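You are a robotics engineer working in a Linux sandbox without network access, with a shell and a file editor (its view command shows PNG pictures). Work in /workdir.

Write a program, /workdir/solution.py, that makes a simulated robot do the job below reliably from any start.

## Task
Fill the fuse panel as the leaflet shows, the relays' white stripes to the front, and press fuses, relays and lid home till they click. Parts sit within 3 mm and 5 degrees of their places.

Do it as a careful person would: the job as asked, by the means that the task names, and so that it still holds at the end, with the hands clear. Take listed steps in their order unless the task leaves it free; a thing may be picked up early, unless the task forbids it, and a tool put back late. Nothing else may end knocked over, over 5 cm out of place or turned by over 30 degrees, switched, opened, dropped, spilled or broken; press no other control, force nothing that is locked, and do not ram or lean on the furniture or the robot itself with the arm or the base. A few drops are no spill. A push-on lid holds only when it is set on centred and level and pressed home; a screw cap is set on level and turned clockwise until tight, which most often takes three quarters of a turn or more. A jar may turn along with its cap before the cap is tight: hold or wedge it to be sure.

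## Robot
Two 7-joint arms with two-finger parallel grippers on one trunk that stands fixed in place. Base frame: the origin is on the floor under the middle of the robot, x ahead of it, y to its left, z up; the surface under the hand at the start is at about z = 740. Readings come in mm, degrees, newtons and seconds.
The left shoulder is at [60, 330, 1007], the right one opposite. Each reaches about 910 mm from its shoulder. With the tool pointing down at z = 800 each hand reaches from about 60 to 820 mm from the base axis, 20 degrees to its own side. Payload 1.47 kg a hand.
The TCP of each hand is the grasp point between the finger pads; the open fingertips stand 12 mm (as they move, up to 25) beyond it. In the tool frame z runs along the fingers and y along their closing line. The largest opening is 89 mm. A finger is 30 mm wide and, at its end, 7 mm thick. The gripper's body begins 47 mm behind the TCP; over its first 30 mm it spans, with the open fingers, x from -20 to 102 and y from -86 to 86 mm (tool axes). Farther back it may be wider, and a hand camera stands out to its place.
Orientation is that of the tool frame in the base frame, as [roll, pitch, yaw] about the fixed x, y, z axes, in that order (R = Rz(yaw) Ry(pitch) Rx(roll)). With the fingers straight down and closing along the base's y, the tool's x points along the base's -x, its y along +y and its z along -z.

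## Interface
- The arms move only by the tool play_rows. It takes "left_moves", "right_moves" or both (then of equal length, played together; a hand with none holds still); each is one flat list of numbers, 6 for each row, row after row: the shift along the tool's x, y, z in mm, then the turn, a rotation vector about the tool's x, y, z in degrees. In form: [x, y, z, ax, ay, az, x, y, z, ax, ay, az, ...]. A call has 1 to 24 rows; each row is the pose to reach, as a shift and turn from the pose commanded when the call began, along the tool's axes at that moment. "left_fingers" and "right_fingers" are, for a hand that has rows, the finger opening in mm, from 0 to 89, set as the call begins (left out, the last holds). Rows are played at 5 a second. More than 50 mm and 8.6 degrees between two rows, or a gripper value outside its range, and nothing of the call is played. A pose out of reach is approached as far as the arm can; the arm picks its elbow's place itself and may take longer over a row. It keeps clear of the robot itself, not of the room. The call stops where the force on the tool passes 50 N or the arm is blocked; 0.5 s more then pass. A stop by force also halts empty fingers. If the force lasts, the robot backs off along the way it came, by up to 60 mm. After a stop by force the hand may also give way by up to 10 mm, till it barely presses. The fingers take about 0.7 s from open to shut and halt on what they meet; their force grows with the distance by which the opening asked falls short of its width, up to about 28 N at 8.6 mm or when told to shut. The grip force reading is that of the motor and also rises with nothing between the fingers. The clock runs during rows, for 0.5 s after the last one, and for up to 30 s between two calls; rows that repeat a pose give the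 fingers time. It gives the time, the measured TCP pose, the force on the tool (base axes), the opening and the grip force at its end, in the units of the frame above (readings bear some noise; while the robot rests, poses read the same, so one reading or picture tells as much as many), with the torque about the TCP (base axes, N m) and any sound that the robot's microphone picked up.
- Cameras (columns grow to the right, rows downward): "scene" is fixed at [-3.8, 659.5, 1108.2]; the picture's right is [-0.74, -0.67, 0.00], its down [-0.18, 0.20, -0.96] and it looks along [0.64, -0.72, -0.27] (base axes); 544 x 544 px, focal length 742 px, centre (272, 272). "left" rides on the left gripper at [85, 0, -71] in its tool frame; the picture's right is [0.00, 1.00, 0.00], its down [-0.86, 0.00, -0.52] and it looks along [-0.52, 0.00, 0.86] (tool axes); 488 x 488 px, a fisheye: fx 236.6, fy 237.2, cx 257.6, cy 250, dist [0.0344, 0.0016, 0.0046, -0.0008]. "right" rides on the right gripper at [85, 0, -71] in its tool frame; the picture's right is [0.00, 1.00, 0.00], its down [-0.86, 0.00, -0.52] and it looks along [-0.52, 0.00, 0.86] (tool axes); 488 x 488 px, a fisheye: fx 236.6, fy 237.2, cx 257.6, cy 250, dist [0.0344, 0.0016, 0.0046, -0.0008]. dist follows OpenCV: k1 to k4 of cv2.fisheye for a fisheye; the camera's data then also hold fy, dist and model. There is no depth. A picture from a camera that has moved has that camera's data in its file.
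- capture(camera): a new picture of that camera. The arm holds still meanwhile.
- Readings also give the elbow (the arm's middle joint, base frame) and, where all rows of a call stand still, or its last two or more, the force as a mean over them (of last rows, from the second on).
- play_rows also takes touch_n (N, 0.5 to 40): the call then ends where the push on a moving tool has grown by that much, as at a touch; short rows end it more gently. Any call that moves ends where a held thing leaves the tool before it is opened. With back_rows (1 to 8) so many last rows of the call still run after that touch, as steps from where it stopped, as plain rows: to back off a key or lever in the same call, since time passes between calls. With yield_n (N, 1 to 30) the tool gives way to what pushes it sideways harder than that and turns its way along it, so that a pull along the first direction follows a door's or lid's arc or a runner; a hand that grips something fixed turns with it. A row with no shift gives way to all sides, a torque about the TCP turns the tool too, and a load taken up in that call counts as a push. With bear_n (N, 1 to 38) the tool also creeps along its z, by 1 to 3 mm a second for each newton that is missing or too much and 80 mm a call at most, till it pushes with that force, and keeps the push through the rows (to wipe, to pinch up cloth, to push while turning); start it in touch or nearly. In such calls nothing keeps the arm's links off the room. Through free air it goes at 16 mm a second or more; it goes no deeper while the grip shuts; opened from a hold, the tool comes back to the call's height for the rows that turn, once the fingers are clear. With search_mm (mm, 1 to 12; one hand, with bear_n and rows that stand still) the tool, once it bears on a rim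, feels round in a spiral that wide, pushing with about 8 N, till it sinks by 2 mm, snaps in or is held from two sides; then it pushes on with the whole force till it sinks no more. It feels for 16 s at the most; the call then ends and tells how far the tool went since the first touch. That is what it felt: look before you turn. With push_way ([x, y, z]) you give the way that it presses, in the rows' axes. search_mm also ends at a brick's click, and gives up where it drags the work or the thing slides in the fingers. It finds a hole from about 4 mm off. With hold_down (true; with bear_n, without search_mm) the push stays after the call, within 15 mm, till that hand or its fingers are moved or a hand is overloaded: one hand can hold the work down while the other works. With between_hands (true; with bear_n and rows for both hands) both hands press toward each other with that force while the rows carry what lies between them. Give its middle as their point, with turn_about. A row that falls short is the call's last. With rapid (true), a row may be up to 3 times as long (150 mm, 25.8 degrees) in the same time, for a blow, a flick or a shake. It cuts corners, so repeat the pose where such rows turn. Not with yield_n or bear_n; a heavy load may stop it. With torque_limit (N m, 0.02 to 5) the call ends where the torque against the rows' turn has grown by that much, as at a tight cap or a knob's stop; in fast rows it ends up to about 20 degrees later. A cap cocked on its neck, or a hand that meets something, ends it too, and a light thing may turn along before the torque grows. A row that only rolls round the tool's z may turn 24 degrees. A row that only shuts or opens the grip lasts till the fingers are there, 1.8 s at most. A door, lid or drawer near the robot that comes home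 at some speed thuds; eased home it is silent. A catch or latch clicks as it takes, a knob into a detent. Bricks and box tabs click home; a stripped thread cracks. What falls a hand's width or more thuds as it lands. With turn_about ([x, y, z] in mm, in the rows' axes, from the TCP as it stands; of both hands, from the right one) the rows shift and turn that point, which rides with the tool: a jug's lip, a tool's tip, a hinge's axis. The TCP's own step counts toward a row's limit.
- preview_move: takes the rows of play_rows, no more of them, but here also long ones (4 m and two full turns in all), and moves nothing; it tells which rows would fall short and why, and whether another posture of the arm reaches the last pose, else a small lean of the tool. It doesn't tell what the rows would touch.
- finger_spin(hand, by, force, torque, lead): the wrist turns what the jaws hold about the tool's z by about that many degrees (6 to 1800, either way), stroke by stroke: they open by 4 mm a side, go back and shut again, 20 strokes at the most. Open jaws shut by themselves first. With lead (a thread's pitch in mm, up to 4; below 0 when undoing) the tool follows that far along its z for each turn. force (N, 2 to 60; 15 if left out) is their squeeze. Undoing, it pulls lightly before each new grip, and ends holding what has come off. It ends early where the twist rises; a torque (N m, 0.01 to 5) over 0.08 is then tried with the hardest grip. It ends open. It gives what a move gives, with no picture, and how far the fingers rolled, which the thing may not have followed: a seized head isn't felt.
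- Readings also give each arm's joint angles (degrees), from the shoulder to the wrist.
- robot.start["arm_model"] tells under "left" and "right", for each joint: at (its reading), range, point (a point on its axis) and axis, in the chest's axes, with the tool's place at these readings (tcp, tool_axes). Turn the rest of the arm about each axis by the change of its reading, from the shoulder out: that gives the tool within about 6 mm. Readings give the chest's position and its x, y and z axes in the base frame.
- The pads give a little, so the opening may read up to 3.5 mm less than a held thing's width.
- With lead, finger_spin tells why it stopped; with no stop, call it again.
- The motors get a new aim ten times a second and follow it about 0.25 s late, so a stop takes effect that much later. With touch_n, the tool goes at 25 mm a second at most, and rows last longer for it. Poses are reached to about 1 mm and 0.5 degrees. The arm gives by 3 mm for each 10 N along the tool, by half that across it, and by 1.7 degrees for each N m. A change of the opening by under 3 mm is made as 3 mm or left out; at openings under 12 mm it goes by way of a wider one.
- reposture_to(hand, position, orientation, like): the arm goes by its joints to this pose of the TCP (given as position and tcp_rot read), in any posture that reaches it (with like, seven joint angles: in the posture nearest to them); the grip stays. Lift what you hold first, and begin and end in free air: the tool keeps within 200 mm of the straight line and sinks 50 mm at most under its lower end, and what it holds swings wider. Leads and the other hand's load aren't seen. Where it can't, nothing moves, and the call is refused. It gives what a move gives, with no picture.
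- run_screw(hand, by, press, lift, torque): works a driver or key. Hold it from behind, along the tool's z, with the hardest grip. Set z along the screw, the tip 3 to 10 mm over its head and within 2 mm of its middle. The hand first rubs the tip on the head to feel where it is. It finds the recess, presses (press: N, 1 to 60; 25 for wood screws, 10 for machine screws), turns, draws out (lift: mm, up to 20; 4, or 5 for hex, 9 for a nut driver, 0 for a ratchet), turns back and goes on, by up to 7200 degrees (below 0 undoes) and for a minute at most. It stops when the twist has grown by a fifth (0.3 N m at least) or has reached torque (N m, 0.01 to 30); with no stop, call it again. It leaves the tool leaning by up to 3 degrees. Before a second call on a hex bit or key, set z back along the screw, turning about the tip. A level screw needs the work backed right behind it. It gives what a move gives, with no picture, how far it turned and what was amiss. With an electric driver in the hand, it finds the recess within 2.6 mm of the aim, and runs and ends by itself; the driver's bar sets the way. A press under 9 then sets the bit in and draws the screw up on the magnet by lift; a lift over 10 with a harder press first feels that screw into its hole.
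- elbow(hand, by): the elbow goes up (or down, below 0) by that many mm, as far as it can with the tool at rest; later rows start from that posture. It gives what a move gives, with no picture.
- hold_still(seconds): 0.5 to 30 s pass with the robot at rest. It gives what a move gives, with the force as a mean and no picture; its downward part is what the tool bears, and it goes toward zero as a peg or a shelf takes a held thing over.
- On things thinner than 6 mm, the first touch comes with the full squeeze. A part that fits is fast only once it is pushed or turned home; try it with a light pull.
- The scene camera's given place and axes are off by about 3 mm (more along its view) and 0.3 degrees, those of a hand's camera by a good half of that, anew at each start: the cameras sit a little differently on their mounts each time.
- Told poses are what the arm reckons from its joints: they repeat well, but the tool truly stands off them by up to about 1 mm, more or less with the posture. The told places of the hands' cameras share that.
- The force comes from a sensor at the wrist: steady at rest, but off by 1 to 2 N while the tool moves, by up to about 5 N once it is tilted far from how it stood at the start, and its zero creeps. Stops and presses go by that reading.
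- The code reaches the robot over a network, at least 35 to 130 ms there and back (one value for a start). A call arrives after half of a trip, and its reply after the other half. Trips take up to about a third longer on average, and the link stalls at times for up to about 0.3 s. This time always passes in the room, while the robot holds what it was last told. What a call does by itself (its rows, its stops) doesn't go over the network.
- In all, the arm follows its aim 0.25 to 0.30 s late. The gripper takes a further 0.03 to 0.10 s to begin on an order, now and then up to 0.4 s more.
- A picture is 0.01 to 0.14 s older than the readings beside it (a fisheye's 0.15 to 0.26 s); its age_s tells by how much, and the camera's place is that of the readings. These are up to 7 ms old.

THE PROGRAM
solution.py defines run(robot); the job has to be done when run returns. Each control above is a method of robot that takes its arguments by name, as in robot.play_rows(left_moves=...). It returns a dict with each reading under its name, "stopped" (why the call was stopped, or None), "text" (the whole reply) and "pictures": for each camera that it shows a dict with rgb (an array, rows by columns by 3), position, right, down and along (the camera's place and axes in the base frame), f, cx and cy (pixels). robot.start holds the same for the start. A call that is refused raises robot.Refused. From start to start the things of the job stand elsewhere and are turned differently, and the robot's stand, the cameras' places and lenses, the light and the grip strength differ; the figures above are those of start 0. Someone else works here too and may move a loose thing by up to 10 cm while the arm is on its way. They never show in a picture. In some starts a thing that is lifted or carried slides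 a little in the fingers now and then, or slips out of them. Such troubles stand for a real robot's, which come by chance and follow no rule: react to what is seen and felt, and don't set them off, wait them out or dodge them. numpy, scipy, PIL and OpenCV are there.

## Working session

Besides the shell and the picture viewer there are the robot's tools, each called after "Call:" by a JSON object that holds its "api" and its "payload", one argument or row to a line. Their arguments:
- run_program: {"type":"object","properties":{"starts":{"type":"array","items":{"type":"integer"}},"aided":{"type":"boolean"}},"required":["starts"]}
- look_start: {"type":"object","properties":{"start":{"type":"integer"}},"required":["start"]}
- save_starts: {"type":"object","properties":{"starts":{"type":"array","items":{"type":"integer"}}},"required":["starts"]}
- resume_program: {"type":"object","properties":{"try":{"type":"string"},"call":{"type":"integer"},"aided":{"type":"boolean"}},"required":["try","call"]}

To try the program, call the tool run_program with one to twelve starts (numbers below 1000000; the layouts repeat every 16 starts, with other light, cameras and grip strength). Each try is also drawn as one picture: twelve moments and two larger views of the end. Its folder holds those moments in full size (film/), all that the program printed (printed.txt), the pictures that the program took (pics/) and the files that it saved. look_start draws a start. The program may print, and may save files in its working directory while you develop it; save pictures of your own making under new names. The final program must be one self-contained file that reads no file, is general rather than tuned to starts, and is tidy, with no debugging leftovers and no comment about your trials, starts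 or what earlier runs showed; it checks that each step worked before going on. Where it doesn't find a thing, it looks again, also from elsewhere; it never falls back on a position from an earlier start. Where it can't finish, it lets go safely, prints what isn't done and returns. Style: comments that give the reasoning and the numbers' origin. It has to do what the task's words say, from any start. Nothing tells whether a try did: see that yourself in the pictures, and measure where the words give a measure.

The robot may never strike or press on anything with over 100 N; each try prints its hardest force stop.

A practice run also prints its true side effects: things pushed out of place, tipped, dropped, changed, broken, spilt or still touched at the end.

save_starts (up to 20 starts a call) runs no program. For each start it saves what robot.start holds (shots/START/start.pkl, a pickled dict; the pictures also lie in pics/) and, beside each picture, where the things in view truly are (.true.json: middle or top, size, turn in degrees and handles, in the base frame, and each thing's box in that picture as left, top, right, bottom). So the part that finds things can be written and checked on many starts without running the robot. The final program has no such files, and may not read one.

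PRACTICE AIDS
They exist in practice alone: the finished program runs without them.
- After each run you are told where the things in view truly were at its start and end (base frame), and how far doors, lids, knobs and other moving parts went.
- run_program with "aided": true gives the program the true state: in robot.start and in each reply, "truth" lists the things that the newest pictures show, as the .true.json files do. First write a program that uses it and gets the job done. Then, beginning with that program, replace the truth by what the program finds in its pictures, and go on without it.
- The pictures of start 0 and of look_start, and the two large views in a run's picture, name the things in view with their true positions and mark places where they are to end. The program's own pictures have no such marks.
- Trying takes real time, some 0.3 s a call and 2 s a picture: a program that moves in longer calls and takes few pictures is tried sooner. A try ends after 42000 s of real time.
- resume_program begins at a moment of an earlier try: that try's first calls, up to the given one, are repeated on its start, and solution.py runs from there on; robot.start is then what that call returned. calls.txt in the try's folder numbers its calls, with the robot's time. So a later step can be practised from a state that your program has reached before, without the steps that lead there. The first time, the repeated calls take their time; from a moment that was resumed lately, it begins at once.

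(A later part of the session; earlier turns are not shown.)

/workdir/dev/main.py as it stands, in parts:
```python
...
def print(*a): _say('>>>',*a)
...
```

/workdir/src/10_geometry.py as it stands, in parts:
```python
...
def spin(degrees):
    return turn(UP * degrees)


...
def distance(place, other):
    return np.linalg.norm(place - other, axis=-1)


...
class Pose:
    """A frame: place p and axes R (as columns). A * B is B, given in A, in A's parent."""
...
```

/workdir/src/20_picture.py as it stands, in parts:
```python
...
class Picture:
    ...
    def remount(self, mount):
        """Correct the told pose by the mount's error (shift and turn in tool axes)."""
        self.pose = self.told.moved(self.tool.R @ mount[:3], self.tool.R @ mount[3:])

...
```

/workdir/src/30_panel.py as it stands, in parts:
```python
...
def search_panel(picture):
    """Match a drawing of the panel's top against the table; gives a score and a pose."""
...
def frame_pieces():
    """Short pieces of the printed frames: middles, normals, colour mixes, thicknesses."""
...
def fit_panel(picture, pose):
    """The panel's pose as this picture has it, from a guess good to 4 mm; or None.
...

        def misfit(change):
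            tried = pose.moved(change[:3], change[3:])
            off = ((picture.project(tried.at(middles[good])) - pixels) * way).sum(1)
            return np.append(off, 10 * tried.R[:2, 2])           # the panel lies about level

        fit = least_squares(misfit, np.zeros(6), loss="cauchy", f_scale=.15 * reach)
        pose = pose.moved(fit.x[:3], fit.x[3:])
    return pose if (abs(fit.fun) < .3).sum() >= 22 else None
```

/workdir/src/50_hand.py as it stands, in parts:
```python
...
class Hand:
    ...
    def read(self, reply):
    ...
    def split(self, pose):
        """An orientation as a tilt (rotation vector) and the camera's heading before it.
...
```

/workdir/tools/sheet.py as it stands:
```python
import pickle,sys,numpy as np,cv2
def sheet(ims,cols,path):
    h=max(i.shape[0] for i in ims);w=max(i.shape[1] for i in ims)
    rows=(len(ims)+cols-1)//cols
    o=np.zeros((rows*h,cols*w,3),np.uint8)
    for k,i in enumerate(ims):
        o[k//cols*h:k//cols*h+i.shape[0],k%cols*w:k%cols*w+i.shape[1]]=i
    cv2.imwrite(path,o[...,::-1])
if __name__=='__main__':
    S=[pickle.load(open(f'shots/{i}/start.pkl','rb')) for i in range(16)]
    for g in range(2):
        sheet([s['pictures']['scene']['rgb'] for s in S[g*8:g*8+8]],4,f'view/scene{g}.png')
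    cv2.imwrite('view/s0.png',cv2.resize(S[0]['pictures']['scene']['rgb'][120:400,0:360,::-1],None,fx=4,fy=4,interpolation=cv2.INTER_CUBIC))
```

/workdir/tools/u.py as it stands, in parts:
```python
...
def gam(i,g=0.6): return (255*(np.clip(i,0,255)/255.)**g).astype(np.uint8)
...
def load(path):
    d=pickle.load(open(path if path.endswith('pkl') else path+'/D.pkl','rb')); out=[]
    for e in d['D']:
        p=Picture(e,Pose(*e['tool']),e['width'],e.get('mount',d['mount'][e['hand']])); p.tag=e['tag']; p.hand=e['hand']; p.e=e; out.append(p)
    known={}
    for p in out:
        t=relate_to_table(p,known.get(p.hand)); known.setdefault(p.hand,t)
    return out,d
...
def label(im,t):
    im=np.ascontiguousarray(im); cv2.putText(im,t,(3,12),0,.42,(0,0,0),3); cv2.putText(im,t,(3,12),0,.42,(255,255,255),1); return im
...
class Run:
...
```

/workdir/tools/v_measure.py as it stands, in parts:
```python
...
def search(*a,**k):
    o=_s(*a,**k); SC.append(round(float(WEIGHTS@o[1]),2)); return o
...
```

```bash
cd /workdir; cat src/10_geometry.py src/20_picture.py; for s in 400 401 403 404 405 406 407; do echo == $s; grep -E "calib|>>>" runs/042_start$s/trace.txt | cut -c1-200; done
```

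```text
"""Fill a fuse panel as its leaflet shows, and close it with its lid.

Only the hand cameras are used. Each hand first learns from the panel's print how its camera
sits on its mount. Then the parts are fitted one by one, in the leaflet's order:

find   Patches of the part's colour are seen from three sides, and its shape is fitted to them.
right  A relay that lies, or faces the wrong way, is tipped and set down anew until it stands
       right. A fallen fuse is pivoted upright between the fingers.
pick   The hand goes in gently and looks once more, for the part may have been moved.
seat   The part is measured in the fingers, lowered by feel and pressed till it is heard to click.

After any trouble the hands are cleared and the part is sought anew.
Units are mm, degrees and newtons; places are in the base frame unless said otherwise.
"""

from collections import namedtuple
from contextlib import suppress
from itertools import product

import cv2
import numpy as np
from scipy.optimize import least_squares
from scipy.spatial.transform import Rotation

UP = np.array([0.0, 0.0, 1.0])
TABLE_Z = 740.0
CLEAR_Z = 810.0      # the lid's handle and a seated relay, the tallest things, end at 804


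class Trouble(Exception):
    """A step did not work out; the message tells what was seen or felt."""


class Hopeless(Trouble):
    """A trouble that another attempt would not mend."""


# ---------------------------------------------------------------------- geometry

def turn(vector):
    """Rotation matrix of a rotation vector."""
    return Rotation.from_rotvec(np.asarray(vector, float), degrees=True).as_matrix()


def turn_vector(matrix):
    return Rotation.from_matrix(matrix).as_rotvec(degrees=True)


def spin(degrees):
    return turn(UP * degrees)


def heading(vector):
    return np.degrees(np.arctan2(vector[1], vector[0]))


def level(degrees):
    """Level unit vector with this heading."""
    return spin(degrees)[:, 0]


def wrap(degrees, period=360.0):
    return (degrees + period / 2) % period - period / 2


def unit(vector):
    return vector / np.maximum(np.linalg.norm(vector, axis=-1, keepdims=True), 1e-9)


def distance(place, other):
    return np.linalg.norm(place - other, axis=-1)


def ramp(value, zero, one):
    """A soft threshold: 0 up to the first limit, 1 from the second on."""
    return np.clip((value - zero) / (one - zero), 0, 1)


def grid(width, depth, pitch):
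    """Points of a centred plan, row by row from its back to its front."""
    columns, rows = int(width / pitch), int(depth / pitch)
    x, y = np.meshgrid((np.arange(columns) - (columns - 1) / 2) * pitch,
                       ((rows - 1) / 2 - np.arange(rows)) * pitch)
    return np.dstack([x, y, np.zeros_like(x)])


def peaks(curves):
    """For each row: its highest index, the fraction beyond it, and whether it is a peak."""
    index = np.arange(len(curves))
    best = np.clip(curves.argmax(1), 1, curves.shape[1] - 2)
    before, top, after = (curves[index, best + step] for step in (-1, 0, 1))
    fraction = np.clip((before - after) / np.minimum(2 * (before + after) - 4 * top, -1e-6), -1, 1)
    return best, fraction, (top >= before) & (top >= after)


class Pose:
    """A frame: place p and axes R (as columns). A * B is B, given in A, in A's parent."""

    def __init__(self, p, R=np.eye(3)):
        self.p, self.R = np.array(p, float), np.array(R, float)

    def __mul__(self, other):
        return Pose(self.at(other.p), self.R @ other.R)

    def at(self, points):
        return np.asarray(points, float) @ self.R.T + self.p

    def inverse(self):
        return Pose(-self.R.T @ self.p, self.R.T)

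    def moved(self, shift, rotation=(0, 0, 0)):
        """Shifted, and turned about its own origin, both along the parent's axes."""
        return Pose(self.p + shift, turn(rotation) @ self.R)

    @property
    def yaw(self):
        return heading(self.R[:, 0])


def tool_axes(towards, lean):
    """Fingers down, leaning to point towards a heading; the camera is on that side."""
    return spin(towards) @ turn([0, -lean, 0]) @ np.diag([1.0, -1.0, -1.0])


def lean_of(axes):
    return np.degrees(np.arctan2(axes[2, 0], -axes[2, 2]))


# ---------------------------------------------------------------------- pictures

CAMERA = np.array([85.0, 0.0, -71.0])      # in the tool frame


def finger_length(opening):
    """How far the fingertips stand beyond the TCP: they swing on links 55 mm long."""
    return np.sqrt(55 ** 2 - (opening / 2 - 8.9) ** 2) - 30


class Picture:
    """A hand camera's picture. Its pose has the axes right, down and along."""

    def __init__(self, data, tool, opening, mount):
        self.rgb = data["rgb"].astype(np.float32)
        self.focal = np.array([data["f"], data["fy"]])
        self.centre = np.array([data["cx"], data["cy"]])
        self.dist = data["dist"]
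        self.tool = tool
        axes = np.column_stack([data["right"], data["down"], data["along"]])
        # The camera's told place is a mm off the tool's; only a rigid pair can be calibrated.
        self.told = Pose(tool.at(CAMERA), Rotation.from_matrix(axes).as_matrix())
        self.remount(mount)
        self.colours = self.bare = None          # see relate_to_table
        self.loose = 1.0                         # see discount_panel

        # Clear is 1 inside the lens's circle, but 0 on the fingers and below their knuckles.
        self.clear = np.zeros(self.rgb.shape[:2], np.float32)
        cv2.circle(self.clear, tuple(map(int, self.centre)), int(1.02 * self.focal[0]), 1, -1)
        self.clear[int(self.centre[1] + .52 * self.focal[1]):] = 0
        for side in (-1, 1):
            for thick, short in ((9, -1), (17, 16), (30, 40)):   # a finger thickens in steps
                self.hide(tool.at([(x, side * (opening / 2 + y), z)
                                   for x in (-16, 16) for y in (-.6, thick)
                                   for z in (finger_length(opening) - short, -40)]))

    def remount(self, mount):
        """Correct the told pose by the mount's error (shift and turn in tool axes)."""
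        self.pose = self.told.moved(self.tool.R @ mount[:3], self.tool.R @ mount[3:])

    def _stretch(self, angle):
        """OpenCV's fisheye model: a ray's radius in the picture for each radian off the axis."""
        k, square = self.dist, angle * angle
        return 1 + square * (k[0] + square * (k[1] + square * (k[2] + square * k[3])))

    def project(self, points):
        local = (np.asarray(points, float) - self.pose.p) @ self.pose.R
        radius = np.maximum(np.hypot(local[..., 0], local[..., 1]), 1e-9)
        angle = np.minimum(np.arctan2(radius, local[..., 2]), 1.5)
        scale = angle * self._stretch(angle) / radius
        return self.centre + self.focal * local[..., :2] * scale[..., None]

    def at_height(self, pixels, z):
        """Where the rays through these pixels come down to a height."""
        flat = (np.asarray(pixels, float) - self.centre) / self.focal
        angle = bent = np.maximum(np.linalg.norm(flat, axis=-1, keepdims=True), 1e-9)
        for _ in range(6):
            angle = bent / self._stretch(angle)
        rays = np.concatenate([flat * np.sin(angle) / bent, np.cos(angle)], -1) @ self.pose.R.T
        return self.pose.p + rays * (z - self.pose.p[2]) / np.minimum(rays[..., 2:], -1e-3)

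    def sample(self, pixels, image=None):
        """Values of the picture (or of an image like it) at fractional pixels."""
        image, how = (self.rgb, cv2.INTER_CUBIC) if image is None else (image, cv2.INTER_LINEAR)
        flat = pixels.reshape(-1, 2).astype(np.float32)
        count = len(flat)
        # remap takes no more than 32767 rows, so fold the list.
        table = np.vstack([flat, np.zeros((256 - count % 256, 2), np.float32)]).reshape(-1, 256, 2)
        values = cv2.remap(image, table, None, how).reshape((-1,) + image.shape[2:])[:count]
        return values.reshape(pixels.shape[:-1] + image.shape[2:])

    def at(self, points, image=None):
        """The same, where points of the room show."""
        return self.sample(self.project(points), image)

    def plan(self, frame, width, depth, pitch, image=None):
        """The xy plane of a frame as seen from above: x to the right, y up."""
        return self.at(frame.at(grid(width, depth, pitch)), image)

    def silhouette(self, corners):
        """The pixels that a convex thing covers. The lens bends its edges, so add their middles."""
        pixels = self.project((corners[:, None] + corners) / 2).reshape(-1, 2)
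        mask = np.zeros(self.clear.shape, np.uint8)
        return cv2.fillConvexPoly(mask, cv2.convexHull(pixels.round().astype(np.int32)), 1) > 0

    def hide(self, corners):
        """Mark what lies behind a convex thing as telling nothing."""
        self.clear[self.silhouette(corners)] = 0

    def finger_column(self):
        """The column of the middle of the shut fingers' ends, which are a dark bar 12 mm wide."""
        pixels = self.project(self.tool.at([[(15, y, finger_length(0) - z) for z in range(1, 7)]
                                            for y in np.linspace(-9, 9, 91)]))
        slope = np.gradient(self.sample(pixels)[..., 1].mean(1))
        return pixels[[slope[:35].argmin(), 56 + slope[56:].argmax()], :, 0].mean()
== 400
[31 49s] calib True left -0.96 1.05 3.11 -0.08 -0.28 -0.13 639.7 -29.9 776.0 -89.99
[47 73s] calib True right 1.04 0.89 2.00 0.02 -0.48 0.04 640.2 -29.5 776.0 -90.22
== 401
[31 47s] calib True left -1.13 -1.72 2.43 -0.03 -0.22 -0.05 689.6 -79.8 776.0 -90.05
[47 71s] calib True right -0.55 -0.69 1.31 0.22 -0.24 0.16 689.3 -80.0 776.0 -90.12
== 403
[31 51s] calib True left 2.14 0.61 -0.07 -0.07 -0.12 -0.02 688.8 -30.7 776.0 -90.31
[48 76s] calib True right 1.21 -0.51 0.40 0.07 -0.01 0.20 689.0 -30.0 776.0 -90.15
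== 404
[31 48s] calib True left -0.70 -0.09 -0.42 -0.13 -0.27 0.00 689.6 -29.6 776.0 -90.09
[46 71s] calib True right 0.76 1.01 0.74 0.22 -0.22 0.06 690.1 -30.7 776.0 -90.05
== 405
[31 49s] calib True left -1.45 -0.61 0.43 -0.11 -0.23 -0.01 689.8 -29.5 776.0 -89.85
[47 73s] calib True right 0.00 -1.70 -2.08 -0.05 -0.03 0.03 689.3 -30.2 776.0 -90.19
== 406
[31 48s] calib True left -1.94 -0.57 3.18 -0.19 -0.52 -0.21 641.1 -79.7 776.0 -89.86
[47 70s] calib True right 0.46 -0.62 -2.06 0.01 -0.26 0.08 639.7 -79.7 776.0 -90.04
[266 343s] >>> green maxi: it slipped out of the fingers
== 407
[32 50s] calib True left 0.10 2.64 -0.02 -0.28 -0.51 -0.02 640.0 -30.0 776.0 -90.13
[48 74s] calib True right 1.04 -0.24 0.48 0.09 -0.23 0.10 639.5 -29.9 776.0 -90.14
[167 234s] >>> black relay: the table is not where it should be set down
[169 238s] >>> While clearing the right hand: it slipped out of the fingers
[205 288s] >>> black relay: it slipped out of the fingers
[239 343s] >>> black relay: the table is not where it should be set down
```

```bash
cd /workdir; cat > /tmp/a.py <<'E'
exec(open('/workdir/tools/u.py').read())
R=Run('042_start402')
for k in range(12):
    p=R[k]; p.remount(np.zeros(6))
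    s,po=search_panel(p)
    out=[k,p.e['hand'],p.tag,round(s,3),po.p,round(po.yaw,1)]
    for g in (Pose([640,-180,776],spin(-90)),):
        f=fit_panel(p,g); out+=[None if f is None else (f.p,round(f.yaw,2))]
    print(*out)
ims=[label(gam(R[k].rgb,.8),str(k)) for k in range(12)]
im=np.vstack([np.hstack(ims[i:i+4]) for i in (0,4,8)])
cv2.imwrite('/tmp/o.png',cv2.resize(im,None,fx=.85,fy=.85,interpolation=cv2.INTER_AREA)[...,::-1])
E
python3 /tmp/a.py
```

```text
0 right prepare>survey 0.817 [ 640. -176.  776.] -90.0 (array([ 639.883, -175.874,  775.837]), np.float64(-89.71))
1 right prepare>survey 0.852 [ 640. -176.  776.] -90.0 (array([ 639.155, -176.418,  777.181]), np.float64(-89.69))
2 left prepare>survey 0.317 [ 796.345 -146.874  776.   ] -118.0 None
3 left prepare>survey 0.816 [ 640. -184.  776.] -90.0 (array([ 640.171, -183.361,  778.542]), np.float64(-89.86))
4 left prepare 0.696 [ 638. -182.  776.] -90.0 (array([ 637.707, -182.317,  778.401]), np.float64(-89.92))
5 left prepare 0.845 [ 640. -182.  776.] -90.0 (array([ 639.742, -181.789,  778.112]), np.float64(-89.81))
6 left prepare 0.815 [ 638. -182.  776.] -90.0 (array([ 638.584, -182.898,  777.902]), np.float64(-89.96))
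7 left prepare 0.823 [ 640. -182.  776.] -90.0 (array([ 640.139, -182.282,  777.611]), np.float64(-89.9))
8 right prepare 0.828 [ 640. -178.  776.] -90.0 (array([ 641.026, -177.63 ,  777.284]), np.float64(-89.74))
9 right prepare 0.866 [ 640. -178.  776.] -90.0 (array([ 639.1  , -177.313,  777.493]), np.float64(-89.79))
10 right prepare 0.836 [ 640. -176.  776.] -90.0 (array([ 639.479, -176.429,  777.478]), np.float64(-89.72))
11 right prepare 0.757 [ 636. -178.  776.] -90.0 (array([ 637.422, -177.333,  777.671]), np.float64(-89.73))
```

View /tmp/o.png

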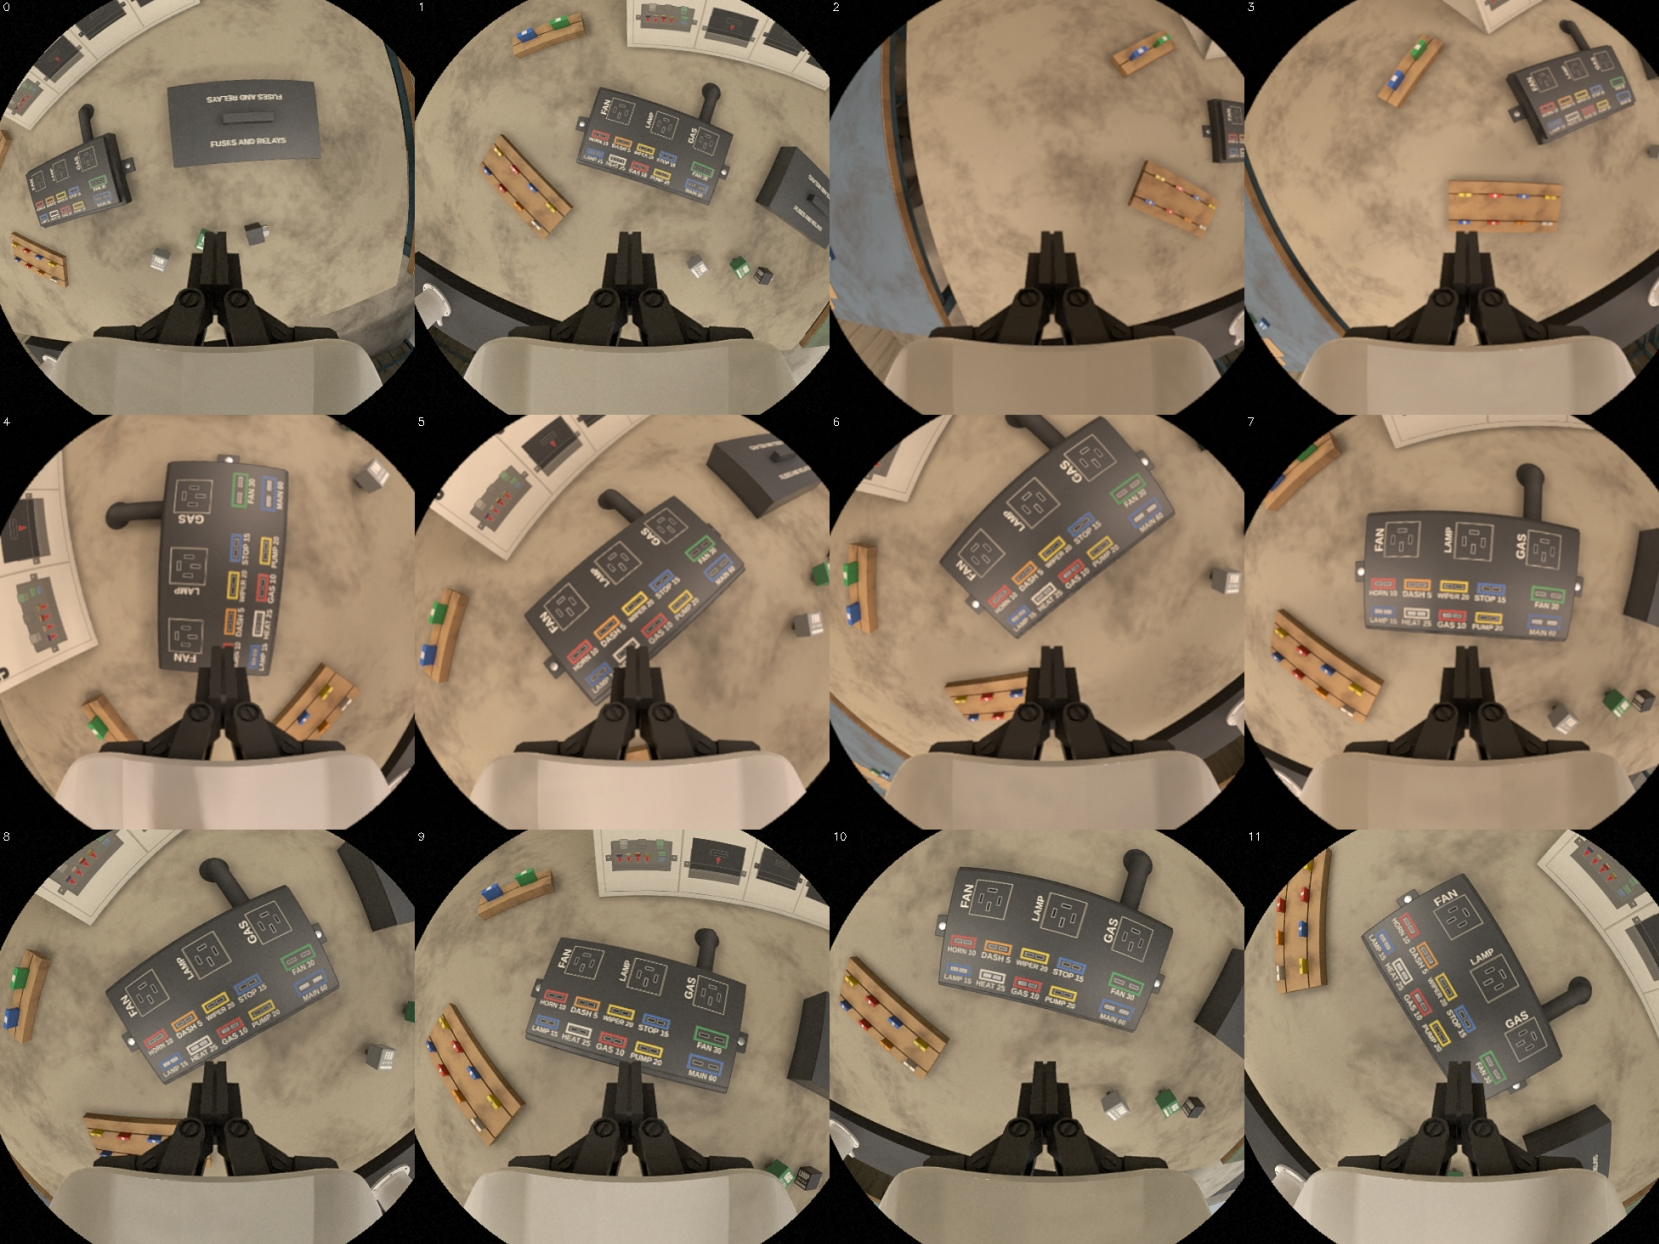

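```bash
cd /workdir; cat > /tmp/a.py <<'E'
exec(open('/workdir/tools/u.py').read())
src=open('/workdir/src/30_panel.py').read().replace("return pose if (abs(fit.fun) < .3).sum() >= 22 else None","return pose, (abs(fit.fun) < .3).sum(), good.sum()")
exec(src)
print(len(frame_pieces()[0]))
R=Run('042_start402')
for k in range(4,12):
    p=R[k]; p.remount(np.zeros(6))
    out=[]
    for y in (-190,-187,-184,-180,-176,-174,-171):
        f=fit_panel(p,Pose([640,y,776],spin(-90))); out.append('None' if f is None else '%.1f(%d/%d)'%(f[0].p[1],f[1],f[2]))
    print(k,*out)
import time
t=time.time(); search_panel(p); print(time.time()-t)
E
python3 /tmp/a.py; cat dev/main.py | head -80; cat mk.sh; ls runs | wc -l; ls runs/*/P.pkl | wc -l
```

```text
116
4 -193.5(41/40) -182.3(79/77) -182.3(79/77) -182.3(79/77) -173.0(41/40) -173.0(41/40) -171.2(38/37)
5 -192.9(34/32) -181.8(69/67) -181.8(69/67) -181.8(69/67) -172.4(31/29) -170.6(33/31) -170.6(33/31)
6 -194.1(50/49) -182.9(96/94) -182.9(96/94) -182.9(96/94) -176.5(72/71) -171.7(48/46) -171.7(48/46)
7 -191.7(45/44) -182.3(85/84) -182.3(86/85) -182.3(85/84) -173.0(46/46) -173.0(48/48) -171.1(38/36)
8 -190.0(51/50) -188.8(52/51) -184.0(80/78) -177.6(118/116) -177.6(118/116) -177.6(117/115) -171.2(81/79)
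9 -186.7(53/51) -186.7(53/51) -186.7(53/51) -177.3(112/110) -177.3(112/110) -177.3(112/110) -170.9(78/76)
10 -187.6(51/51) -187.6(51/51) -182.9(80/78) -176.4(118/116) -176.4(118/116) -176.4(118/116) -167.1(55/57)
11 -188.5(47/45) -188.5(47/45) -183.7(72/71) -177.3(107/109) -177.3(107/109) -177.3(107/109) -168.0(49/50)
0.44321680068969727

# ---- dev tracing
import sys, os, traceback
_LOG=[]; _G={}
_print=print
def _say(*a):
    r=_G.get('r')
    with open('trace.txt','a') as f: _print('[%d %.0fs]'%(r.n,r.last['time_s']) if r else '',*a,file=f)
def print(*a): _say('>>>',*a)
def _truth(kind,colour,near):
    r=_G['r']
    T=[t for t in (r.truth or []) if (t['name'].startswith(colour+' '+kind) if kind!='lid' else 'lid' in t['name'])]
    return min(T,key=lambda t:np.linalg.norm(np.array(t['centre'])-near)) if T else None
def _cmp(part,pose=None):
    pose=pose or part.pose; sh=part.shape
    c=pose.at(UP*((sh.height-sh.pins)/2 if part.kind!='lid' else 32)); t=_truth(part.kind,part.colour,c)
    return 'at %s yaw %.0f tilt %.0f'%(fm(c),pose.yaw,np.degrees(np.arccos(np.clip(pose.R[2,2],-1,1))))+(' | err %s yaw %s tilt %s'%(fm(c-t['centre']),t['yaw'],t['tilt']) if t else '')
def _wrap(owner,name,after=None,before=None):
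    f=owner[name] if isinstance(owner,dict) else getattr(owner,name)
    def g(*a,**k):
        if before: before(*a,**k)
        o=f(*a,**k)
        if after: after(o,*a,**k)
        return o
    if isinstance(owner,dict): owner[name]=g
    else: setattr(owner,name,g)
def _pic(p,h):
    r=_G['r']; _G['T']=r.truth; p.k=_G['k']=_G.get('k',-1)+1
    tag='>'.join([f.name for f in traceback.extract_stack() if f.name in ('survey','prepare','inspect','pick','measure','seat','look_round','raise_fuse','verify','press_home')][-2:])
    e=dump(p,tag,hand=h.name,width=h.width,q=h.joints,truth=r.truth,mount=h.mount.copy(),table=h.table,call=r.n,step=_G.get('step'),load=h.load and (h.load.pose.p,h.load.pose.R),panel=h.panel and (h.panel.p,h.panel.R))
    e['rgb']=cv2.imencode('.png',e['rgb'])[1].tobytes()
    with open('P.pkl','ab') as f: pickle.dump(e,f)
def _search(o,shape,pictures,colour,guess,*a,**k):
    _G.setdefault('sc',[]).append('%.1f'%(WEIGHTS@o[1]))
    with open('S.pkl','ab') as f: pickle.dump((_G['k'],'search',(guess.p,guess.R),(o[0].p,o[0].R),float(WEIGHTS@o[1])),f)
def _refine(o,shape,pictures,pose,prior,*a,**k):
    with open('S.pkl','ab') as f: pickle.dump((_G['k'],'refine',(prior.p,prior.R),(o.p,o.R),0),f)
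def _sc(): s=_G.get('sc',[]); _G['sc']=[]; return '('+' '.join(s if len(s)<4 else sorted(s)[:-3:-1])+')'
def _install(job,*step): _G['step']=step; _say('=====',*step)
def _measure0(h,d): _G['was']=h.load.pose
def _measure(o,h,d):
    w,n=_G['was'],h.load.pose; tip=-UP*h.load.shape.pins
    _say('measure #%d'%_G['k'],_sc(),'tip moved',fm(n.at(tip)-w.at(tip)),'turn',fm(turn_vector(n.R@w.R.T)),_cmp(h.load,h.pose*n))
def _press0(h,goal,*a): _G['trace']=[]; _G['goal']=goal; _G['f0']=None
def _play(o,h,poses,*a,**k):
    if 'trace' in _G:
        if _G['f0'] is None: _G['f0']=h.force
        _G['trace'].append((h.pose.p-_G['goal'].p,h.force-_G['f0']))
    x=extra(h); st=[l for l in h.text.split('\n') if l.startswith('stops so far')]
    if st and st[0].split('hardest')[-1]!=_G.get('stops') and 'hardest' in st[0]: _G['stops']=st[0].split('hardest')[-1]; _say('   #',st[0][:150],[f.name for f in traceback.extract_stack()][-7:-2])
    if x and 'as much as was asked' not in x and not ('snap' in x and 'trace' in _G): _say('   !',h.name,x,'at',fm(h.pose.p,0),'lean %.0f head %.0f'%(lean_of(h.pose.R),h.pose.yaw),'q',fm(h.joints,0),'elbow',fm(_G['r'].last[h.name+'_elbow'],0))
def _press(o,h,goal,*a):
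    T=_G.pop('trace'); i=[k for k,t in enumerate(T) if t[1][2]>1.8]; i=i[0] if i else len(T)-1
    _say('press','CLICK' if h.clicked else 'in' if o[1] else 'miss','xy',fm(T[i][0][:2]),'|',' '.join('%.1f/%.0f'%(p[2],F[2]) for p,F in T[i:i+5]+T[i+6:-2:3]+[max(T,key=lambda t:t[1][2])]),'side %.1f'%max(np.hypot(*F[:2]) for p,F in T),'drift %.1f'%max(np.hypot(*(p-T[i][0])[:2]) for p,F in T[i:]),_st(goal.p))
def _st(near):
    t=_truth(*_G['step'][:2],near); return 'true %s t%s'%(fm(t['centre'],0),t['tilt']) if t else ''
_wrap(Hand,'picture',_pic); _wrap(Hand,'play',_play); _wrap(globals(),'search',_search); _wrap(globals(),'refine',_refine)
_wrap(Hand,'calibrate',lambda o,h,*a:_say('calib',o,h.name,fm(h.mount,2),fm(h.panel.p),'%.2f'%h.panel.yaw))
_wrap(globals(),'examine',lambda o,ps,k,c,spot,pn:_say('examine',[p.k for p in ps],fm(spot[:2],0),_sc(),'sure %.2f'%o[0],_cmp(o[1])))
_wrap(Hand,'resisted',lambda o,h:_say('  resists',o))
_wrap(Job,'push_home',None,lambda *a:_say('push_home'))
_wrap(Job,'survey',None,lambda job,n:_say('survey',n))
_wrap(Job,'install',None,_install); _wrap(Hand,'measure',_measure,_measure0); _wrap(Hand,'press',_press,_press0); _wrap(Hand,'read',lambda o,h,reply:setattr(h,'text',reply['text']))
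_wrap(Job,'pick',lambda o,job,h,part,g,*a:_say('picked #%d'%_G['k'],h.name,'lean %.0f'%lean_of(h.pose.R),'head %.0f'%h.pose.yaw,_sc(),'w',h.width,_cmp(part),'q',fm(h.joints,0)))
_wrap(Job,'put_down',lambda o,job,h,spot,axes:_say('put down',fm(spot[:2],0),'lean %.0f'%lean_of(axes),'head %.0f'%heading(axes[:,0]),'q',fm(h.joints,0)))
def _fp(o,p,pose):
    if _G.get('step') and traceback.extract_stack()[-3].name=='seat': _say('  panel #%d'%_G['k'],o and (fm(o.at([*_G['step'][2:],0])-pose.at([*_G['step'][2:],0])),round(o.yaw-pose.yaw,2)))
_wrap(globals(),'fit_panel',_fp)
_rec=Job.recover
def _recover(job):
    for h in job.hands:
        if h.lost_at is not None: _say('  lost at',fm(h.lost_at,0),h.name,extra(h))
    _rec(job)
Job.recover=_recover
_run=run
def run(robot):
    _G['r']=Guard(robot,4000,3300); t0=time.time()
    try: _run(_G['r'])
    except BaseException: _say(traceback.format_exc()[-700:]); raise
    finally: _say('end real %.0f'%(time.time()-t0),'pictures',_G.get('k'),'step',_G.get('step'))
#!/bin/bash
# usage: mk.sh dev/file.py  -> solution.py = src + guard + file
cat src/*.py dev/guard.py "$1" > solution.py
109
64
```

```bash
cd /workdir; cat > /tmp/a.py <<'E'
exec(open('/workdir/tools/u.py').read())
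import os
seen=set(); worst=[]
for d in sorted(glob.glob('/workdir/runs/*/P.pkl'),reverse=True):
    n=d.split('/')[-2]; s=n.split('start')[1]
    if s in seen: continue
    E=[]
    with open(d,'rb') as f:
        for i in range(14):
            try: E.append(pickle.load(f))
            except EOFError: break
    ks=[k for k,e in enumerate(E) if e['tag']=='prepare']
    if len(ks)<8: continue
    seen.add(s)
    R=Run.__new__(Run); R.E=E; out=[]; P=[]
    for k in ks:
        p=R[k]; p.remount(np.zeros(6)); sc,po=search_panel(p); f=fit_panel(p,po); P.append((sc,po,f))
    c=np.median([f.p for _,_,f in P if f],0); true=np.array([min((640,690),key=lambda v:abs(v-c[0])),min((-30,-80,-130,-180),key=lambda v:abs(v-c[1]))])
    print(n,true,'min score %.2f'%min(p[0] for p in P),'none',sum(f is None for _,_,f in P),'fit-guess %.1f'%max(distance(f.p[:2],po.p[:2]) for _,po,f in P if f),'fit-true %.1f'%max(distance(f.p[:2],true) for _,po,f in P if f),'L-R %.1f'%distance(np.mean([f.p[:2] for _,_,f in P[:4] if f],0),np.mean([f.p[:2] for _,_,f in P[4:] if f],0)),flush=True)
E
timeout 550 python3 /tmp/a.py
```

```text
042_start407 [640 -30] min score 0.71 none 0 fit-guess 0.9 fit-true 4.1 L-R 4.0
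042_start406 [640 -80] min score 0.70 none 0 fit-guess 1.5 fit-true 4.0 L-R 2.4
042_start405 [690 -30] min score 0.71 none 0 fit-guess 1.6 fit-true 1.8 L-R 0.9
042_start404 [690 -30] min score 0.73 none 0 fit-guess 1.2 fit-true 1.7 L-R 1.3
042_start403 [690 -30] min score 0.77 none 0 fit-guess 1.4 fit-true 3.2 L-R 1.8
042_start402 [ 640 -180] min score 0.70 none 0 fit-guess 1.6 fit-true 3.7 L-R 5.1
042_start401 [690 -80] min score 0.71 none 0 fit-guess 1.5 fit-true 2.1 L-R 1.0
042_start400 [640 -30] min score 0.71 none 0 fit-guess 1.6 fit-true 1.7 L-R 1.1
041_start349 [640 -80] min score 0.77 none 0 fit-guess 1.7 fit-true 2.4 L-R 2.4
041_start345 [ 690 -130] min score 0.70 none 0 fit-guess 1.2 fit-true 2.4 L-R 2.0
041_start342 [640 -80] min score 0.73 none 0 fit-guess 1.4 fit-true 1.6 L-R 1.1
041_start341 [690 -30] min score 0.70 none 0 fit-guess 1.6 fit-true 3.2 L-R 1.4
041_start338 [ 640 -180] min score 0.73 none 0 fit-guess 1.6 fit-true 2.2 L-R 1.9
041_start336 [640 -30] min score 0.75 none 0 fit-guess 1.4 fit-true 2.3 L-R 0.3
040_start331 [640 -80] min score 0.73 none 0 fit-guess 1.4 fit-true 3.0 L-R 2.5
040_start330 [690 -30] min score 0.78 none 0 fit-guess 1.5 fit-true 2.3 L-R 2.5
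040_start327 [640 -30] min score 0.71 none 0 fit-guess 1.4 fit-true 2.4 L-R 1.7
040_start326 [640 -80] min score 0.69 none 0 fit-guess 1.7 fit-true 1.7 L-R 2.1
040_start323 [690 -30] min score 0.74 none 0 fit-guess 1.9 fit-true 1.4 L-R 0.7
040_start320 [640 -30] min score 0.69 none 0 fit-guess 1.3 fit-true 2.8 L-R 4.0
039_start307 [690 -30] min score 0.76 none 0 fit-guess 1.4 fit-true 2.6 L-R 1.9
039_start306 [ 640 -180] min score 0.66 none 0 fit-guess 1.5 fit-true 3.4 L-R 3.5
039_start305 [690 -80] min score 0.74 none 0 fit-guess 1.5 fit-true 2.7 L-R 2.1
039_start304 [640 -30] min score 0.73 none 0 fit-guess 1.6 fit-true 2.2 L-R 0.9
039_start303 [690 -30] min score 0.75 none 0 fit-guess 1.4 fit-true 1.4 L-R 1.3
039_start302 [640 -30] min score 0.74 none 0 fit-guess 1.2 fit-true 3.2 L-R 1.6
039_start301 [640 -80] min score 0.71 none 0 fit-guess 1.4 fit-true 3.5 L-R 4.0
039_start300 [ 690 -180] min score 0.60 none 0 fit-guess 1.6 fit-true 1.7 L-R 0.7
038_start207 [690 -30] min score 0.73 none 0 fit-guess 1.4 fit-true 2.6 L-R 0.9
038_start206 [640 -30] min score 0.63 none 0 fit-guess 1.4 fit-true 2.2 L-R 1.2
038_start205 [640 -80] min score 0.68 none 0 fit-guess 1.4 fit-true 1.9 L-R 1.2
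038_start204 [ 690 -180] min score 0.69 none 0 fit-guess 1.5 fit-true 3.8 L-R 3.5
038_start203 [640 -80] min score 0.75 none 0 fit-guess 1.3 fit-true 3.3 L-R 1.2
038_start202 [690 -30] min score 0.77 none 0 fit-guess 1.4 fit-true 2.6 L-R 2.8
038_start201 [ 690 -130] min score 0.73 none 0 fit-guess 1.7 fit-true 3.7 L-R 3.5
038_start200 [ 640 -130] min score 0.71 none 0 fit-guess 1.6 fit-true 1.3 L-R 0.7
036_start107 [640 -80] min score 0.75 none 0 fit-guess 1.3 fit-true 1.6 L-R 0.9
036_start106 [690 -30] min score 0.76 none 0 fit-guess 1.9 fit-true 2.6 L-R 2.4
036_start105 [ 690 -130] min score 0.65 none 0 fit-guess 1.3 fit-true 3.5 L-R 3.8
036_start104 [ 640 -130] min score 0.67 none 0 fit-guess 1.5 fit-true 2.3 L-R 2.0
036_start103 [640 -30] min score 0.68 none 0 fit-guess 1.4 fit-true 5.5 L-R 1.5
036_start102 [640 -80] min score 0.69 none 0 fit-guess 1.4 fit-true 3.1 L-R 2.0
036_start101 [690 -30] min score 0.69 none 0 fit-guess 1.0 fit-true 2.7 L-R 2.2
036_start100 [690 -30] min score 0.79 none 0 fit-guess 1.1 fit-true 2.0 L-R 1.7
035_start4 [690 -30] min score 0.77 none 0 fit-guess 1.0 fit-true 2.7 L-R 0.9
035_start15 [690 -30] min score 0.72 none 0 fit-guess 1.0 fit-true 2.5 L-R 1.5
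035_start14 [640 -30] min score 0.70 none 0 fit-guess 1.5 fit-true 1.7 L-R 0.8
035_start13 [640 -80] min score 0.68 none 0 fit-guess 1.3 fit-true 2.7 L-R 3.2
035_start11 [640 -80] min score 0.70 none 0 fit-guess 1.7 fit-true 1.7 L-R 1.5
035_start10 [690 -30] min score 0.74 none 0 fit-guess 1.5 fit-true 2.3 L-R 2.0
034_start8 [ 640 -130] min score 0.74 none 0 fit-guess 1.8 fit-true 3.9 L-R 2.0
034_start7 [640 -30] min score 0.71 none 0 fit-guess 1.3 fit-true 1.8 L-R 1.2
034_start6 [640 -80] min score 0.70 none 0 fit-guess 1.6 fit-true 3.7 L-R 3.8
034_start2 [ 640 -180] min score 0.73 none 0 fit-guess 1.5 fit-true 3.7 L-R 2.7
034_start1 [690 -80] min score 0.76 none 0 fit-guess 1.1 fit-true 2.8 L-R 1.9
032_start9 [ 690 -130] min score 0.71 none 0 fit-guess 1.3 fit-true 2.1 L-R 2.1
032_start5 [690 -30] min score 0.67 none 0 fit-guess 1.6 fit-true 2.5 L-R 1.9
032_start3 [690 -30] min score 0.69 none 0 fit-guess 1.5 fit-true 3.7 L-R 2.4
032_start0 [640 -30] min score 0.70 none 0 fit-guess 2.1 fit-true 1.5 L-R 1.6
030_start12 [ 690 -180] min score 0.64 none 0 fit-guess 1.4 fit-true 2.1 L-R 1.7
```

```bash
cd /workdir; python3 - <<'E'
import re,glob,numpy as np
V=[];none=0
for f in sorted(glob.glob('runs/0[34]*/trace.txt')):
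    if '042_start402' in f: continue
    for l in open(f):
        if 'panel #' in l:
            m=re.search(r"\('([-\d. ]+)'",l)
            if m: V.append((np.array(m.group(1).split(),float),f,l.strip()))
            else: none+=1
A=np.array([v[0] for v in V]); print(len(A),none); print(np.percentile(np.hypot(A[:,0],A[:,1]),[50,90,99,100]),np.percentile(abs(A[:,2]),[50,90,99,100]))
for v in sorted(V,key=lambda v:-np.linalg.norm(v[0]))[:10]: print(v[1],v[2])
E
```

```text
1648 894
[ 0.36055513  0.70710678  1.3292581  80.85944595] [0.3 0.9 1.7 3.6]
runs/039_start304/trace.txt [581 883s]   panel #87 ('3.1 -80.8 3.6', np.float64(0.86))
runs/038_start201/trace.txt [4334 5401s]   panel #623 ('-3.8 -0.3 0.5', np.float64(-0.01))
runs/039_start306/trace.txt [333 482s]   panel #61 ('0.2 3.2 -2.0', np.float64(0.02))
runs/038_start201/trace.txt [5013 6289s]   panel #763 ('-3.6 0.0 0.8', np.float64(-0.14))
runs/039_start306/trace.txt [301 433s]   panel #55 ('-0.0 3.0 -1.5', np.float64(0.06))
runs/039_start305/trace.txt [870 1220s]   panel #137 ('0.3 0.4 -2.9', np.float64(0.14))
runs/039_start302/trace.txt [855 1138s]   panel #172 ('0.9 -0.7 2.6', np.float64(0.08))
runs/039_start300/trace.txt [492 691s]   panel #64 ('2.0 -0.2 1.8', np.float64(0.14))
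runs/039_start302/trace.txt [174 266s]   panel #31 ('0.5 -1.3 -2.1', np.float64(-0.14))
runs/039_start306/trace.txt [650 949s]   panel #104 ('-0.2 1.4 -2.0', np.float64(0.05))
```

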